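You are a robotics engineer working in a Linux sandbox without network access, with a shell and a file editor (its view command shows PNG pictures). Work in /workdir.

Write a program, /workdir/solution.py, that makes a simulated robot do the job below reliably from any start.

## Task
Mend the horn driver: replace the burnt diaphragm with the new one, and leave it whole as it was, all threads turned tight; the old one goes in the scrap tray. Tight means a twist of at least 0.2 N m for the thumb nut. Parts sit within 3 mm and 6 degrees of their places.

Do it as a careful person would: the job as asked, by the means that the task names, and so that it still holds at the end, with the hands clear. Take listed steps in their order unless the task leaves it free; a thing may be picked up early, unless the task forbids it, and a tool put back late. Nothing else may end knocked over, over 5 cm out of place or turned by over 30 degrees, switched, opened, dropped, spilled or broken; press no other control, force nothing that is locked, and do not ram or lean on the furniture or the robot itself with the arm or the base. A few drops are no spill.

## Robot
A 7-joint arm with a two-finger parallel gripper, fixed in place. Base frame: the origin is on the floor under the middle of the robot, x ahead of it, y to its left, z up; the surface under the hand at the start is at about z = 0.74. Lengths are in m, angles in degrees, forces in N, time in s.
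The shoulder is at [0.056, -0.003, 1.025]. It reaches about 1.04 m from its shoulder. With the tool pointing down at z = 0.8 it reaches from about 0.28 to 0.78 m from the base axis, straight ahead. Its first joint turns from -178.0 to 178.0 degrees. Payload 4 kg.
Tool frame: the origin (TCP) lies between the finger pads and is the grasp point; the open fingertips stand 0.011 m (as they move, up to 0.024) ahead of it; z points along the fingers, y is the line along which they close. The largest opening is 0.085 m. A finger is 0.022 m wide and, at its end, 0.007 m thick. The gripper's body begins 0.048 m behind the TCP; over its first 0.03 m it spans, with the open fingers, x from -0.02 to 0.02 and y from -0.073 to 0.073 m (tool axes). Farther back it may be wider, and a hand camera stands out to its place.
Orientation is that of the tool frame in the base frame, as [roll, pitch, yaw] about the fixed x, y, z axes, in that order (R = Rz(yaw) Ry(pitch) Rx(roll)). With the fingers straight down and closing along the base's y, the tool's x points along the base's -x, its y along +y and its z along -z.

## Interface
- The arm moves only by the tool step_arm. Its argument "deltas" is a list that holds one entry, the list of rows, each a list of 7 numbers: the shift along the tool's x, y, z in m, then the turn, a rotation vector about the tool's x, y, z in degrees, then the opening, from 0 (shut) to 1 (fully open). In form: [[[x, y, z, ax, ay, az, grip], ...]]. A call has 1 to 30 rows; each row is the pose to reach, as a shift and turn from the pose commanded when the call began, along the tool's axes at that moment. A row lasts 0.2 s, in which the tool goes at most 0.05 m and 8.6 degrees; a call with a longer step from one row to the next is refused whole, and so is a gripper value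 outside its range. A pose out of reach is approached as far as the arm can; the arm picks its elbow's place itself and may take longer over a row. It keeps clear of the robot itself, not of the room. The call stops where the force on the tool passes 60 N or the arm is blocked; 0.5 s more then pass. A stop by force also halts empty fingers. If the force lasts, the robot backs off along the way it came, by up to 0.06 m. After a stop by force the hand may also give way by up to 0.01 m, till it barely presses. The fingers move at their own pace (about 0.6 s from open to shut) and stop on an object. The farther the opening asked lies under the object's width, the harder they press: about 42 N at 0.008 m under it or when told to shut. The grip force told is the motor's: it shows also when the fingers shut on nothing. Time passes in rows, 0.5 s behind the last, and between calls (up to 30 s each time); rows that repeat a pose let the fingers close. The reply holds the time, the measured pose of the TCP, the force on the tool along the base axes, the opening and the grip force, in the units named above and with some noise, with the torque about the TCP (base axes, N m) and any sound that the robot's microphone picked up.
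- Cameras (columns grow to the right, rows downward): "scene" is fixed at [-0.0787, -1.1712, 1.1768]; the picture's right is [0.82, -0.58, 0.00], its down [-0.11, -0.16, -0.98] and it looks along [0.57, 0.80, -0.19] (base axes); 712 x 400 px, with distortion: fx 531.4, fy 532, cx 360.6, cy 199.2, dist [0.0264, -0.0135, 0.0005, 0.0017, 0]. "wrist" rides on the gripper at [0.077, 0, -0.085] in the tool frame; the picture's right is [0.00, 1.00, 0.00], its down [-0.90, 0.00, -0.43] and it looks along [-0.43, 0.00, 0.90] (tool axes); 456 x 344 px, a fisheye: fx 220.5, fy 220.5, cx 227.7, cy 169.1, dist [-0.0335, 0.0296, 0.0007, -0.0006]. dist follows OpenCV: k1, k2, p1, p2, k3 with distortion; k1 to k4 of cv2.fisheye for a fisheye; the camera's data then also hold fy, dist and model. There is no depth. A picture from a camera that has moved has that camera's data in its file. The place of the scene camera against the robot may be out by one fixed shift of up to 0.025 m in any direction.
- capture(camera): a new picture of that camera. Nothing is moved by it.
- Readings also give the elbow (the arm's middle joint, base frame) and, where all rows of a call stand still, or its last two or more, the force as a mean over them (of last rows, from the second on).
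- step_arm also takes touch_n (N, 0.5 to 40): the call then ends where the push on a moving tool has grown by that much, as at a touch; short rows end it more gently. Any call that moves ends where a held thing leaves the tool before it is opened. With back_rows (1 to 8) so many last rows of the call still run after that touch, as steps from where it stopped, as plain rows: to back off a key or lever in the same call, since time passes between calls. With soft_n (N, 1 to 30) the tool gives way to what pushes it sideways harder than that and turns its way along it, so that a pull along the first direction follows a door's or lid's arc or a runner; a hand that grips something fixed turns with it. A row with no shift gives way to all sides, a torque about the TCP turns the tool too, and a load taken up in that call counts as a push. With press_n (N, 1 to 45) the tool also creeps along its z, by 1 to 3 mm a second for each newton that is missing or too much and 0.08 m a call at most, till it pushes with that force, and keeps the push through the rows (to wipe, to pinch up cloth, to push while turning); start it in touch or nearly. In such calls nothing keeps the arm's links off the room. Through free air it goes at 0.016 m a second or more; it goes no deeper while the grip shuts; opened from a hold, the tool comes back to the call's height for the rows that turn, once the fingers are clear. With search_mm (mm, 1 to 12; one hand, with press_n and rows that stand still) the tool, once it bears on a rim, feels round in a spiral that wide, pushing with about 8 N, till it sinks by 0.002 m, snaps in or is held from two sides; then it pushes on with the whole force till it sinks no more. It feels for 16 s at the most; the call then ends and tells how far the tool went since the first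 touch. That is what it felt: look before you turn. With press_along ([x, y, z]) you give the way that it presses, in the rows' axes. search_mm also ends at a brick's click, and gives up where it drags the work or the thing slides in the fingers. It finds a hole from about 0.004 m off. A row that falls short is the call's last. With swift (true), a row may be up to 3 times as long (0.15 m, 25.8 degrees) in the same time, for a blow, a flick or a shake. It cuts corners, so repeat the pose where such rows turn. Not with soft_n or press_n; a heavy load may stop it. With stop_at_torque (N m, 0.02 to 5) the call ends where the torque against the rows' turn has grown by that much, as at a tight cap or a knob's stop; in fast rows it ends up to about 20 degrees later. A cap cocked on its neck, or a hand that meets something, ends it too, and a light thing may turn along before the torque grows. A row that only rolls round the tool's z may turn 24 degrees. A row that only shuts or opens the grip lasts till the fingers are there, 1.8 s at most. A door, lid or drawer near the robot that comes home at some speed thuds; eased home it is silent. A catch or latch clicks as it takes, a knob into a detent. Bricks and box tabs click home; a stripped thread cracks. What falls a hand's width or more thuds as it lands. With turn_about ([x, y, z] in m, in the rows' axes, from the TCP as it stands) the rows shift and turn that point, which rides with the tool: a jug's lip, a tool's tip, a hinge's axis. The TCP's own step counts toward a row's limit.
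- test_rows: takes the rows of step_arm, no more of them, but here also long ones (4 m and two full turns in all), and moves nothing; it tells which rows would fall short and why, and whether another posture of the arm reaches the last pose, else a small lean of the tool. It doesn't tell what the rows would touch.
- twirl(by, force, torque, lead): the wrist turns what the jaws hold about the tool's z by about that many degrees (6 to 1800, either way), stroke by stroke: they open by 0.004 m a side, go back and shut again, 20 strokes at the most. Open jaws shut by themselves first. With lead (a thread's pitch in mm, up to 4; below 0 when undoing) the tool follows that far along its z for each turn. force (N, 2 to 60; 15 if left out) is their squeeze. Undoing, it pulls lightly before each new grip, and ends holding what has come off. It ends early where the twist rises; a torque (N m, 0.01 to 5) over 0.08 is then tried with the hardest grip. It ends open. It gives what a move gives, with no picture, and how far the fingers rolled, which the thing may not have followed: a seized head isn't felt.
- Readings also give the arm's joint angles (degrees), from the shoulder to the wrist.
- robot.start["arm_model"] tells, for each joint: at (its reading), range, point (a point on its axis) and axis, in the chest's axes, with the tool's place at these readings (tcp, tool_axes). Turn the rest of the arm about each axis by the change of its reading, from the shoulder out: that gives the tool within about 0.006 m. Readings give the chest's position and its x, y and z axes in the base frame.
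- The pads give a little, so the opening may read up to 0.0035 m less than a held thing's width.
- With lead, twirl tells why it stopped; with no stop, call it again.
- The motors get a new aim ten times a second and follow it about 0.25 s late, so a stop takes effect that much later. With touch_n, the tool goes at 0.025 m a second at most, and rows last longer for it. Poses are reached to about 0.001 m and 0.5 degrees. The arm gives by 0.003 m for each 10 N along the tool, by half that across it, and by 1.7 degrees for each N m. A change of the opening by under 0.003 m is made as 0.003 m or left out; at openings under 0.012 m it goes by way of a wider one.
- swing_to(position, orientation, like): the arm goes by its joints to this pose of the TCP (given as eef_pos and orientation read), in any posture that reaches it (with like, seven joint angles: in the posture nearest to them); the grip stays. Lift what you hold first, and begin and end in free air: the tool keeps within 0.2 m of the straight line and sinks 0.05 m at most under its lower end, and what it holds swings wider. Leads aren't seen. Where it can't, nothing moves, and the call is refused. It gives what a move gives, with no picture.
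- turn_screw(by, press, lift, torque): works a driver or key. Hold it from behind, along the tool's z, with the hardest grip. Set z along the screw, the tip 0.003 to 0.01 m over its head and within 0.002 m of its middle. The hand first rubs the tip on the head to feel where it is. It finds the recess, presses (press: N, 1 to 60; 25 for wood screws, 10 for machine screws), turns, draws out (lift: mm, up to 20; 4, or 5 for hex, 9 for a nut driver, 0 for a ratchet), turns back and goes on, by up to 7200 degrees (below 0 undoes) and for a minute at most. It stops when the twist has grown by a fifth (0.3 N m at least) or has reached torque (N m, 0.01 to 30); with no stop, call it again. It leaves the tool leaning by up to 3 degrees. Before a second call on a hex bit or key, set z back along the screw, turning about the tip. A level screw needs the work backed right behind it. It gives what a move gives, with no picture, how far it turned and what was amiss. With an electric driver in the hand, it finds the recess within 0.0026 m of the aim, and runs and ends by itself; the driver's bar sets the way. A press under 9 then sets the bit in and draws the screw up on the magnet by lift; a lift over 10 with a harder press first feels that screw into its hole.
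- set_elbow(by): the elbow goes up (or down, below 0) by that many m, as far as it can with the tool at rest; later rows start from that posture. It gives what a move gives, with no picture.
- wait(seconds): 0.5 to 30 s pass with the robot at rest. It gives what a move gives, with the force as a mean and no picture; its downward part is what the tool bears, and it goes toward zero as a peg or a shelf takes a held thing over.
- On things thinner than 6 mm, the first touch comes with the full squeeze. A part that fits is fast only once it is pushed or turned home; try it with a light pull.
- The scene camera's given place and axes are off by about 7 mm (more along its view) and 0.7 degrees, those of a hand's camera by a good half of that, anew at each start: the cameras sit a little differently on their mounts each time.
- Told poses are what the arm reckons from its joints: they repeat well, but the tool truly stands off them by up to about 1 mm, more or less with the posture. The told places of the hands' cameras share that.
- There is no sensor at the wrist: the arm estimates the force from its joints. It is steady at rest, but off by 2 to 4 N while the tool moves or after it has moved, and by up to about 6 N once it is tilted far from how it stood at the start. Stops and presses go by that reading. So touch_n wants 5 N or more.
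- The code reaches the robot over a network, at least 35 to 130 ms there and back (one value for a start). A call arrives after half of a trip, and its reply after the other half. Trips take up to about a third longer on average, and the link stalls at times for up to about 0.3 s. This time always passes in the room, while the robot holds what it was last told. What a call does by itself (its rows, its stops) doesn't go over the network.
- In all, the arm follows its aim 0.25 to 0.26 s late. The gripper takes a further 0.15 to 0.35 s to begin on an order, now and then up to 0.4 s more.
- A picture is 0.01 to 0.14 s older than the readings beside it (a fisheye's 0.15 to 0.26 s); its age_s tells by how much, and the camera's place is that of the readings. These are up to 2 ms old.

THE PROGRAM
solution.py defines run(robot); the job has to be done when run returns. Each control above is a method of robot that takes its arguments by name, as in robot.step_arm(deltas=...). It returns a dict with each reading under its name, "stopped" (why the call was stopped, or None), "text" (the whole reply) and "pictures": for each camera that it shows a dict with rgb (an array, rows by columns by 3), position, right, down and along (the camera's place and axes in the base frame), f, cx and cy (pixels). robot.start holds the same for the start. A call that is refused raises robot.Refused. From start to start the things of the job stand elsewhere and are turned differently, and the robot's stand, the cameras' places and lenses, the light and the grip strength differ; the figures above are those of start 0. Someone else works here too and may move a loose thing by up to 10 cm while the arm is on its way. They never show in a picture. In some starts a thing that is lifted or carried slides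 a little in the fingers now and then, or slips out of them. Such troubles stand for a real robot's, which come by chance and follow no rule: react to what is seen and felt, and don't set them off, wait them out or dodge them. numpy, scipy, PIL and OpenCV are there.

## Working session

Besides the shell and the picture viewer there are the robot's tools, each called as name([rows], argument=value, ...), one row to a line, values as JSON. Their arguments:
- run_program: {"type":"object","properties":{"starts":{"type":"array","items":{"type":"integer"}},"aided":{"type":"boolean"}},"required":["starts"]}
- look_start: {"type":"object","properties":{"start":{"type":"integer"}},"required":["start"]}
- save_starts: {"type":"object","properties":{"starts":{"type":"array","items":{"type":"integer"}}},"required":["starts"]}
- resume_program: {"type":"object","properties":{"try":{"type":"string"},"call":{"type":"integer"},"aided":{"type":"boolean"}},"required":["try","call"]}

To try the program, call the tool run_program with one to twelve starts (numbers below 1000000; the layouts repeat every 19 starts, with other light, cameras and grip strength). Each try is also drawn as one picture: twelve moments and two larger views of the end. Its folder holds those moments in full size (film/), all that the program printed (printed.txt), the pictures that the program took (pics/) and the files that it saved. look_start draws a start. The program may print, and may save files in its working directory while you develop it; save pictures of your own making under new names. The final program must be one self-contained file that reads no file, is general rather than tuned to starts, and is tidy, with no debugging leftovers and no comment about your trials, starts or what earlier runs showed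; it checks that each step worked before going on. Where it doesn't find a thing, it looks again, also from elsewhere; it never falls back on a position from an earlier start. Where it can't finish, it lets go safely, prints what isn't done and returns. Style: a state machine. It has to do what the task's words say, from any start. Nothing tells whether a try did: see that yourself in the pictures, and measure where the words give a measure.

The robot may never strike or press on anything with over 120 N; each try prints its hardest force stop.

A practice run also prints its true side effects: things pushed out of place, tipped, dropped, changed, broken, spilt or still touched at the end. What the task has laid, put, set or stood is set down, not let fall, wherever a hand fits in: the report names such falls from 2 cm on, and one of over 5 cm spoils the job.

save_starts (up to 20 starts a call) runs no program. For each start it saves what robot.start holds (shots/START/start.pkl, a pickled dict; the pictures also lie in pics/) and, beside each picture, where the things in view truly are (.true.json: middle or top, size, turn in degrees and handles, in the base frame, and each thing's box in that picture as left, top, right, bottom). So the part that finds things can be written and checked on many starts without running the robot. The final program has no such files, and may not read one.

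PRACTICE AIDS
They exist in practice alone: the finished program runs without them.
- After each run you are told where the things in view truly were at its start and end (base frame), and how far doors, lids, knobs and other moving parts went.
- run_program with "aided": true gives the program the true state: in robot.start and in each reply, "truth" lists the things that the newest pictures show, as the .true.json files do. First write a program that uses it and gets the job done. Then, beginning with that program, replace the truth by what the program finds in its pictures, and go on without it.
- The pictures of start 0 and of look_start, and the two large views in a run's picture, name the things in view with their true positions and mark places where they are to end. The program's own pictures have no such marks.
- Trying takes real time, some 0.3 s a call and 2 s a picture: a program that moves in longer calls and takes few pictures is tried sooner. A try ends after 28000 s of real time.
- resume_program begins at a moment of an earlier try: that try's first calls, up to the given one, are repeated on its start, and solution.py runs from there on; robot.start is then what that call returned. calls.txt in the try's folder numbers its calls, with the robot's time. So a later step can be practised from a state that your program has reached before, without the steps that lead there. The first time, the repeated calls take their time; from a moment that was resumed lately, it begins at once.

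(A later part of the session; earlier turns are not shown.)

run_program(starts=[224,225,226,227,228,229,230], aided=false)

```text
start 224: the program ran to its end; ended at 1051 s after 412 calls; force stops 0; side effects: none; picture: runs/026_start224/film.png
truly, at the start (base frame, m): driver magnet middle [0.61, 0.115, 0.803], turned -96.0 degrees; new diaphragm middle [0.466, -0.18, 0.76], turned 68.0 degrees; cork gasket middle [0.61, 0.115, 0.817], turned -96.0 degrees; clamp ring middle [0.61, 0.115, 0.829], turned -96.0 degrees; back cover middle [0.625, 0.114, 0.851], turned -96.0 degrees; thumb nut middle [0.67, 0.109, 0.859], turned -96.0 degrees; thumb nut middle [0.586, 0.17, 0.859], turned -96.0 degrees; thumb nut middle [0.575, 0.066, 0.859], turned -96.0 degrees; burnt diaphragm middle [0.61, 0.115, 0.816], turned -96.0 degrees; scrap tray top [0.661, -0.316, 0.752], turned -90.0 degrees; grey bench mat middle [0.611, 0.004, 0.744], turned -90.0 degrees
truly, at the end (base frame, m): driver magnet middle [0.611, 0.115, 0.803], turned -96.0 degrees; new diaphragm middle [0.611, 0.115, 0.816], turned 38.0 degrees; cork gasket middle [0.612, 0.115, 0.817], turned -93.0 degrees; clamp ring middle [0.611, 0.115, 0.829], turned -91.0 degrees; back cover middle [0.626, 0.113, 0.851], turned -96.0 degrees; thumb nut middle [0.671, 0.109, 0.859], turned -55.0 degrees; thumb nut middle [0.587, 0.17, 0.859], turned -36.0 degrees; thumb nut middle [0.576, 0.067, 0.859], turned -146.0 degrees; burnt diaphragm middle [0.648, -0.316, 0.764], turned 124.0 degrees; scrap tray top [0.661, -0.316, 0.752], turned -90.0 degrees; grey bench mat middle [0.611, 0.004, 0.744], turned -90.0 degrees; yellow duster middle [0.882, 0.269, 0.758], its own corners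 [[0.931, 0.38, 0.744], [0.894, 0.288, 0.741], [0.824, 0.152, 0.741], [0.779, 0.198, 0.742]], 20% lying open
The driver is mended.

start 225: the program ran to its end; ended at 1015 s after 392 calls; force stops 0; side effects: none; picture: runs/026_start225/film.png
truly, at the start (base frame, m): driver magnet middle [0.643, 0.09, 0.803], turned -68.0 degrees; new diaphragm middle [0.448, -0.095, 0.759], turned -132.0 degrees; cork gasket middle [0.643, 0.09, 0.817], turned -68.0 degrees; clamp ring middle [0.643, 0.09, 0.829], turned -68.0 degrees; back cover middle [0.657, 0.096, 0.851], turned -68.0 degrees; thumb nut middle [0.699, 0.112, 0.859], turned -68.0 degrees; thumb nut middle [0.596, 0.127, 0.859], turned -68.0 degrees; thumb nut middle [0.635, 0.031, 0.859], turned -68.0 degrees; burnt diaphragm middle [0.643, 0.09, 0.816], turned -68.0 degrees; scrap tray top [0.665, -0.28, 0.752], turned -90.0 degrees
truly, at the end (base frame, m): driver magnet middle [0.644, 0.09, 0.803], turned -68.0 degrees; new diaphragm middle [0.644, 0.09, 0.816], turned -108.0 degrees; cork gasket middle [0.645, 0.09, 0.817], turned -82.0 degrees; clamp ring middle [0.644, 0.09, 0.829], turned -69.0 degrees; back cover middle [0.658, 0.096, 0.851], turned -68.0 degrees; thumb nut middle [0.699, 0.113, 0.859], turned -11.0 degrees; thumb nut middle [0.597, 0.127, 0.859], turned -14.0 degrees; thumb nut middle [0.635, 0.031, 0.859], turned -85.0 degrees; burnt diaphragm middle [0.668, -0.28, 0.764], turned -151.0 degrees; scrap tray top [0.665, -0.28, 0.752], turned -90.0 degrees; grey bench mat middle [0.615, 0.04, 0.744], turned -90.0 degrees; yellow duster middle [0.882, 0.319, 0.758], its own corners [[0.931, 0.43, 0.744], [0.894, 0.338, 0.741], [0.824, 0.202,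 0.741], [0.779, 0.248, 0.742]], 20% lying open; scrap tray middle [0.665, -0.28, 0.76], turned -90.0 degrees
The driver is mended.

start 226: the program ran to its end; ended at 1008 s after 404 calls; force stops 0; side effects: none; picture: runs/026_start226/film.png
truly, at the start (base frame, m): driver magnet middle [0.59, 0.052, 0.803], turned -92.0 degrees; new diaphragm middle [0.5, -0.143, 0.759], turned 80.0 degrees; cork gasket middle [0.59, 0.052, 0.817], turned -92.0 degrees; clamp ring middle [0.59, 0.052, 0.829], turned -92.0 degrees; back cover middle [0.606, 0.051, 0.851], turned -92.0 degrees; thumb nut middle [0.65, 0.05, 0.859], turned -92.0 degrees; thumb nut middle [0.562, 0.105, 0.859], turned -92.0 degrees; thumb nut middle [0.559, 0.001, 0.859], turned -92.0 degrees; burnt diaphragm middle [0.59, 0.052, 0.816], turned -92.0 degrees; scrap tray top [0.715, -0.33, 0.752], turned -90.0 degrees
truly, at the end (base frame, m): driver magnet middle [0.591, 0.052, 0.803], turned -92.0 degrees; new diaphragm middle [0.591, 0.052, 0.816], turned 78.0 degrees; cork gasket middle [0.591, 0.052, 0.817], turned -92.0 degrees; clamp ring middle [0.591, 0.052, 0.829], turned -62.0 degrees; back cover middle [0.606, 0.051, 0.851], turned -93.0 degrees; thumb nut middle [0.651, 0.05, 0.859], turned -72.0 degrees; thumb nut middle [0.562, 0.105, 0.859], turned -37.0 degrees; thumb nut middle [0.559, 0.001, 0.859], turned -42.0 degrees; burnt diaphragm middle [0.716, -0.328, 0.764], turned 152.0 degrees; scrap tray top [0.715, -0.33, 0.752], turned -90.0 degrees; grey bench mat middle [0.665, -0.01, 0.744], turned -90.0 degrees
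The driver is mended.

start 227: the program ran to its end; ended at 1047 s after 433 calls; force stops 0; side effects: none; picture: runs/026_start227/film.png
truly, at the start (base frame, m): driver magnet middle [0.622, 0.147, 0.803], turned -129.0 degrees; new diaphragm middle [0.474, -0.125, 0.76], turned 120.0 degrees; cork gasket middle [0.622, 0.147, 0.817], turned -129.0 degrees; clamp ring middle [0.622, 0.147, 0.829], turned -129.0 degrees; back cover middle [0.634, 0.138, 0.851], turned -129.0 degrees; thumb nut middle [0.669, 0.11, 0.859], turned -129.0 degrees; thumb nut middle [0.632, 0.207, 0.859], turned -129.0 degrees; thumb nut middle [0.566, 0.126, 0.859], turned -129.0 degrees; burnt diaphragm middle [0.622, 0.147, 0.816], turned -129.0 degrees; scrap tray top [0.653, -0.255, 0.752], turned -89.0 degrees; scrap tray middle [0.653, -0.255, 0.76], turned -89.0 degrees
truly, at the end (base frame, m): driver magnet middle [0.622, 0.148, 0.803], turned -129.0 degrees; new diaphragm middle [0.621, 0.147, 0.816], turned 105.0 degrees; cork gasket middle [0.621, 0.147, 0.817], turned -117.0 degrees; clamp ring middle [0.622, 0.148, 0.829], turned -99.0 degrees; back cover middle [0.634, 0.138, 0.851], turned -128.0 degrees; thumb nut middle [0.669, 0.11, 0.859], turned -104.0 degrees; thumb nut middle [0.631, 0.207, 0.859], turned -75.0 degrees; thumb nut middle [0.566, 0.126, 0.859], turned -68.0 degrees; burnt diaphragm middle [0.653, -0.254, 0.764], turned 62.0 degrees; scrap tray top [0.653, -0.255, 0.752], turned -89.0 degrees; grey bench mat middle [0.598, 0.064, 0.744], turned -89.0 degrees; yellow duster middle [0.882, 0.319, 0.758], its own corners [[0.931, 0.43, 0.744], [0.894, 0.338, 0.741], [0.824, 0.202, 0.741], [0.779, 0.248, 0.742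]], 20% lying open
The driver is mended.

start 228: the program ran to its end; ended at 998 s after 406 calls; force stops 0; side effects: none; picture: runs/026_start228/film.png
truly, at the start (base frame, m): driver magnet middle [0.607, 0.003, 0.803], turned -118.0 degrees; new diaphragm middle [0.53, -0.19, 0.76], turned -107.0 degrees; cork gasket middle [0.607, 0.003, 0.817], turned -118.0 degrees; clamp ring middle [0.607, 0.003, 0.829], turned -118.0 degrees; back cover middle [0.621, -0.004, 0.851], turned -118.0 degrees; thumb nut middle [0.66, -0.025, 0.859], turned -118.0 degrees; thumb nut middle [0.605, 0.063, 0.859], turned -118.0 degrees; thumb nut middle [0.556, -0.029, 0.859], turned -118.0 degrees; burnt diaphragm middle [0.607, 0.003, 0.816], turned -118.0 degrees; scrap tray top [0.715, -0.33, 0.752], turned -90.0 degrees; grey bench mat middle [0.665, -0.01, 0.744], turned -90.0 degrees
truly, at the end (base frame, m): driver magnet middle [0.609, 0.003, 0.803], turned -118.0 degrees; cork gasket middle [0.61, 0.003, 0.817], turned -179.0 degrees; back cover middle [0.622, -0.005, 0.851], turned -118.0 degrees; thumb nut middle [0.662, -0.025, 0.859], turned -79.0 degrees; thumb nut middle [0.607, 0.063, 0.859], turned -60.0 degrees; thumb nut middle [0.558, -0.029, 0.859], turned -103.0 degrees; burnt diaphragm middle [0.702, -0.331, 0.764], turned 120.0 degrees; scrap tray top [0.716, -0.33, 0.752], turned -90.0 degrees; grey bench mat middle [0.666, -0.01, 0.744], turned -90.0 degrees; scrap tray middle [0.716, -0.33, 0.76], turned -90.0 degrees
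The driver is mended.

start 229: the program ran to its end; ended at 1130 s after 438 calls; force stops 0; side effects: none; picture: runs/026_start229/film.png
truly, at the start (base frame, m): driver magnet middle [0.575, -0.025, 0.803], turned -105.0 degrees; new diaphragm middle [0.54, -0.18, 0.76], turned -90.0 degrees; cork gasket middle [0.575, -0.025, 0.817], turned -105.0 degrees; clamp ring middle [0.575, -0.025, 0.829], turned -105.0 degrees; back cover middle [0.589, -0.029, 0.851], turned -105.0 degrees; thumb nut middle [0.633, -0.04, 0.859], turned -105.0 degrees; thumb nut middle [0.559, 0.033, 0.859], turned -105.0 degrees; thumb nut middle [0.532, -0.067, 0.859], turned -105.0 degrees; burnt diaphragm middle [0.575, -0.025, 0.816], turned -105.0 degrees; scrap tray top [0.665, -0.33, 0.752], turned -90.0 degrees; scrap tray middle [0.665, -0.33, 0.76], turned -90.0 degrees
truly, at the end (base frame, m): driver magnet middle [0.575, -0.024, 0.803], turned -105.0 degrees; new diaphragm middle [0.575, -0.024, 0.816], turned -105.0 degrees; cork gasket middle [0.576, -0.024, 0.817], turned -104.0 degrees; clamp ring middle [0.576, -0.024, 0.829], turned -104.0 degrees; back cover middle [0.59, -0.028, 0.851], turned -105.0 degrees; thumb nut middle [0.633, -0.04, 0.859], turned -59.0 degrees; thumb nut middle [0.559, 0.033, 0.859], turned -53.0 degrees; thumb nut middle [0.533, -0.067, 0.859], turned -108.0 degrees; burnt diaphragm middle [0.667, -0.33, 0.764], turned 151.0 degrees; scrap tray top [0.665, -0.33, 0.752], turned -90.0 degrees; grey bench mat middle [0.615, -0.01, 0.744], turned -90.0 degrees; scrap tray middle [0.665, -0.33, 0.76], turned -90.0 degrees; driver leaflet middle [0.88, -0.33, 0.873], turned -90.0 degrees
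The driver is mended.

start 230: the program ran to its end; ended at 980 s after 395 calls; force stops 0; side effects: none; picture: runs/026_start230/film.png
truly, at the start (base frame, m): driver magnet middle [0.621, 0.158, 0.803], turned -129.0 degrees; new diaphragm middle [0.559, -0.053, 0.76], turned 69.0 degrees; cork gasket middle [0.621, 0.158, 0.817], turned -129.0 degrees; clamp ring middle [0.621, 0.158, 0.829], turned -129.0 degrees; back cover middle [0.633, 0.149, 0.851], turned -129.0 degrees; thumb nut middle [0.668, 0.121, 0.859], turned -129.0 degrees; thumb nut middle [0.63, 0.218, 0.859], turned -129.0 degrees; thumb nut middle [0.565, 0.136, 0.859], turned -129.0 degrees; burnt diaphragm middle [0.621, 0.158, 0.816], turned -129.0 degrees; scrap tray top [0.697, -0.202, 0.752], turned -90.0 degrees
truly, at the end (base frame, m): driver magnet middle [0.621, 0.159, 0.803], turned -128.0 degrees; cork gasket middle [0.621, 0.159, 0.817], turned -128.0 degrees; back cover middle [0.634, 0.149, 0.851], turned -128.0 degrees; thumb nut middle [0.668, 0.121, 0.859], turned -83.0 degrees; thumb nut middle [0.63, 0.218, 0.859], turned -50.0 degrees; thumb nut middle [0.566, 0.137, 0.859], turned -140.0 degrees; burnt diaphragm middle [0.682, -0.201, 0.764], turned 62.0 degrees; scrap tray top [0.697, -0.202, 0.752], turned -90.0 degrees; grey bench mat middle [0.646, 0.118, 0.744], turned -90.0 degrees; scrap tray middle [0.697, -0.202, 0.76], turned -90.0 degrees; yellow duster middle [0.932, 0.369, 0.758], its own corners [[0.981, 0.48, 0.744], [0.944, 0.388, 0.741], [0.874, 0.252, 0.741], [0.829, 0.298, 0.742]], 20% lying open
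The driver is mended.
```

```bash
cd /workdir && cmp solution.py dev/final_024.py && cmp solution.py runs/026_start224/solution.py && echo "same final file"; for d in runs/026_*; do echo -n "${d:14} tw$(grep -c twirl $d/calls.txt) "; awk '$4=="capture"{printf "%s",(n>9?"#":n); n=0; next} {n++} END{print ""}' $d/calls.txt; done
python - <<'E'
import glob,cv2,numpy as np
rows=[]
for d in sorted(glob.glob('runs/026_*')):
    s='';n=0
    for l in open(d+'/calls.txt'):
        if l.split()[3]=='capture': s+='#' if n>9 else str(n); n=0
        else: n+=1
    F=sorted(glob.glob(d+'/pics/*_wrist.png'))[1:]
    big=[i for i,c in enumerate(s) if c=='#']
    ends=[i for i in range(big[2]+1,big[3]) if s[i] in '456789' ]
    pick=ends[-7:-1]+[len(s)-1]
    ims=[cv2.resize(cv2.imread(F[i])[20:280,78:378],(173,150),interpolation=cv2.INTER_AREA) for i in pick]
    cv2.putText(ims[0],d[-3:],(3,14),0,.5,(0,0,255),2); rows.append(np.hstack(ims))
cv2.imwrite('/tmp/m.png',np.vstack(rows))
E
```

```text
same final file
224 tw3 111111171111#143#142#1412214122141221412214122214122114122151221141221412214122114122142#122142#1221142#1
225 tw3 111111171111#143#143#141221412214122141221412211241221412214122141221412214122142#1221142#122141#1
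226 tw3 111111171112#143#142#141221412214122141221412222241221412214122141221412214122142#13111122141#122142#1
227 tw3 111111171112#143#143#1412214122141221412214122214122114122161221412231111221412211412215122141#1221142#1221142#1
228 tw3 111111171112#143#142#141221412214122141221412211412211412214122141221412214122141221142#122141#122142#1
229 tw3 111111171112#143#142#141221412214122141221412212241221412214122141221412214122142#122411112227111122142#1221142#1
230 tw3 111111171111#143#142#14122141221412214122141222141221412214122141221114122114122142#122142#122152#1
```

View /tmp/m.png

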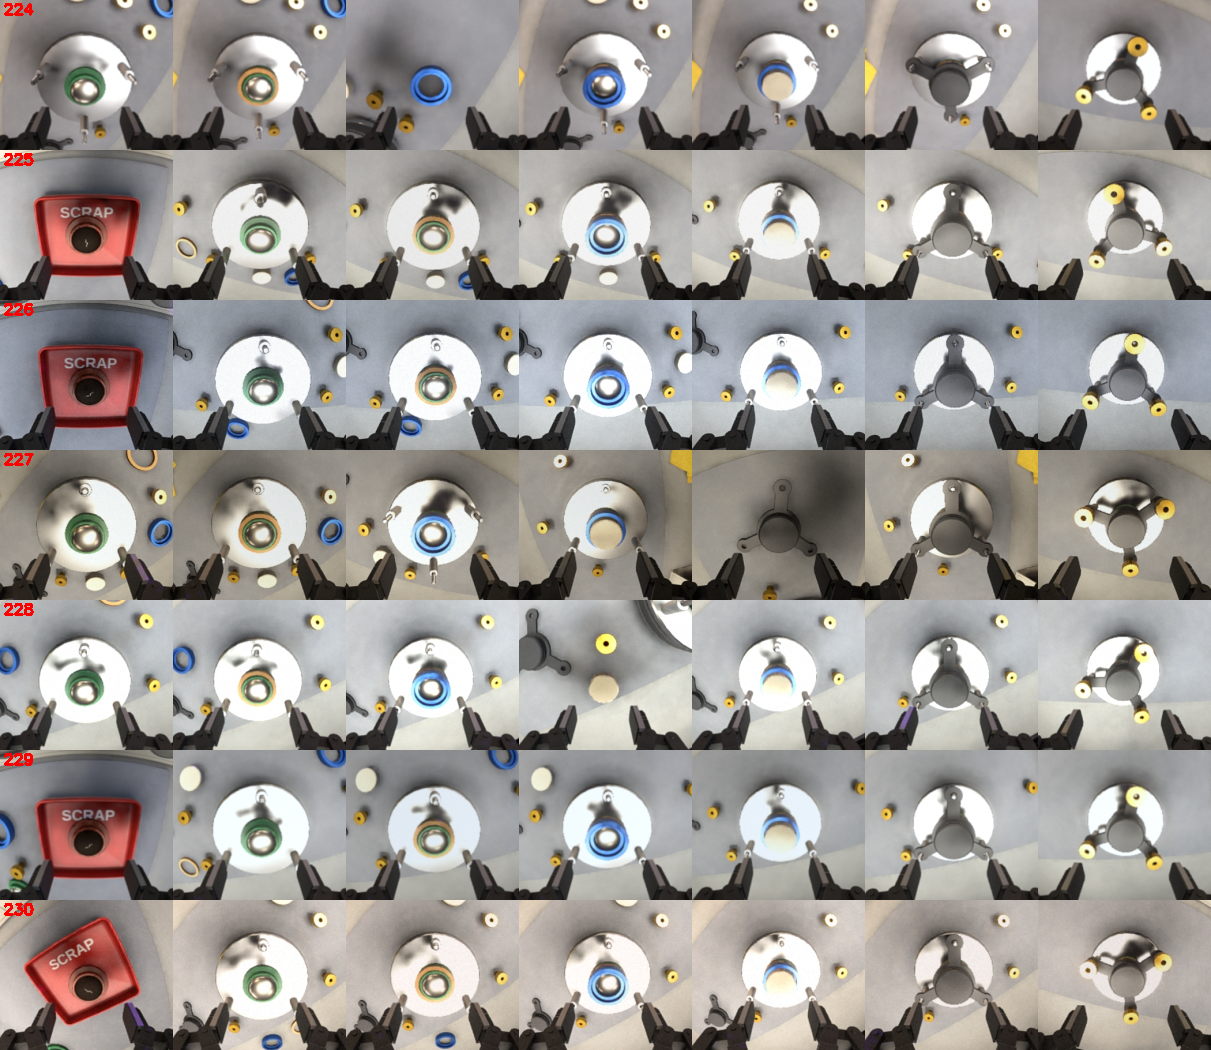

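```bash
cd /workdir && cmp solution.py dev/final_024.py && echo same && python -m py_compile solution.py && echo compiles && cat dev/t8.py && python dev/t8.py 026_start226:1311112:0 026_start227:2231111:0 026_start229:2241111:0; ls -la /tmp/m.png
```

```text
same
compiles
import sys,glob,cv2,numpy as np,re
rows=[]
for spec in sys.argv[1:]:
    run,pat,k=spec.split(':'); d=f'runs/{run}'
    s='';n=0
    for l in open(d+'/calls.txt'):
        if l.split()[3]=='capture': s+='#' if n>9 else str(n); n=0
        else: n+=1
    i=[m.start() for m in re.finditer(pat,s)][int(k)]
    F=sorted(glob.glob(d+'/pics/*_wrist.png'))[1:]
    ims=[cv2.resize(cv2.imread(f),(250,189),interpolation=cv2.INTER_AREA) for f in F[i:i+7]]
    for q,im in enumerate(ims): cv2.putText(im,f'{run[-3:]} p{i+q} +{s[i+q]}',(3,14),0,.45,(0,255,255),1)
    rows.append(np.hstack(ims))
cv2.imwrite('/tmp/m.png',np.vstack(rows))
-rw-r--r-- 1 agent agent 1500400 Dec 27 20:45 /tmp/m.png
```

View /tmp/m.png

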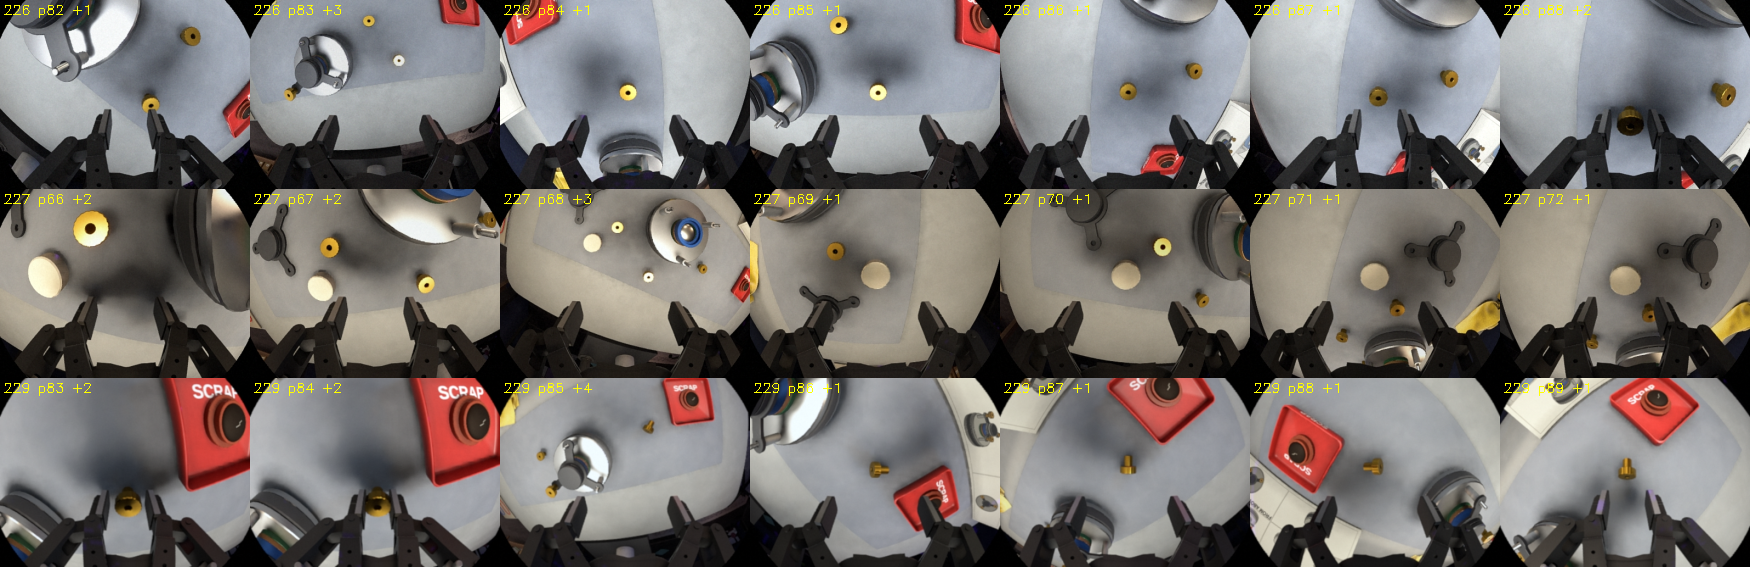

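```bash
cd /workdir && for s in 226 227 229; do echo "== $s"; cat runs/026_start$s/printed.txt | tail -8; done; ls runs | tail -22
```

```text
== 226
The driver is mended.
== 227
The driver is mended.
== 229
The driver is mended.
023_start156
023_start157
024_start212
024_start213
024_start214
024_start215
024_start216
024_start217
024_start218
024_start219
024_start220
024_start221
024_start222
024_start223
025_start217
026_start224
026_start225
026_start226
026_start227
026_start228
026_start229
026_start230
```

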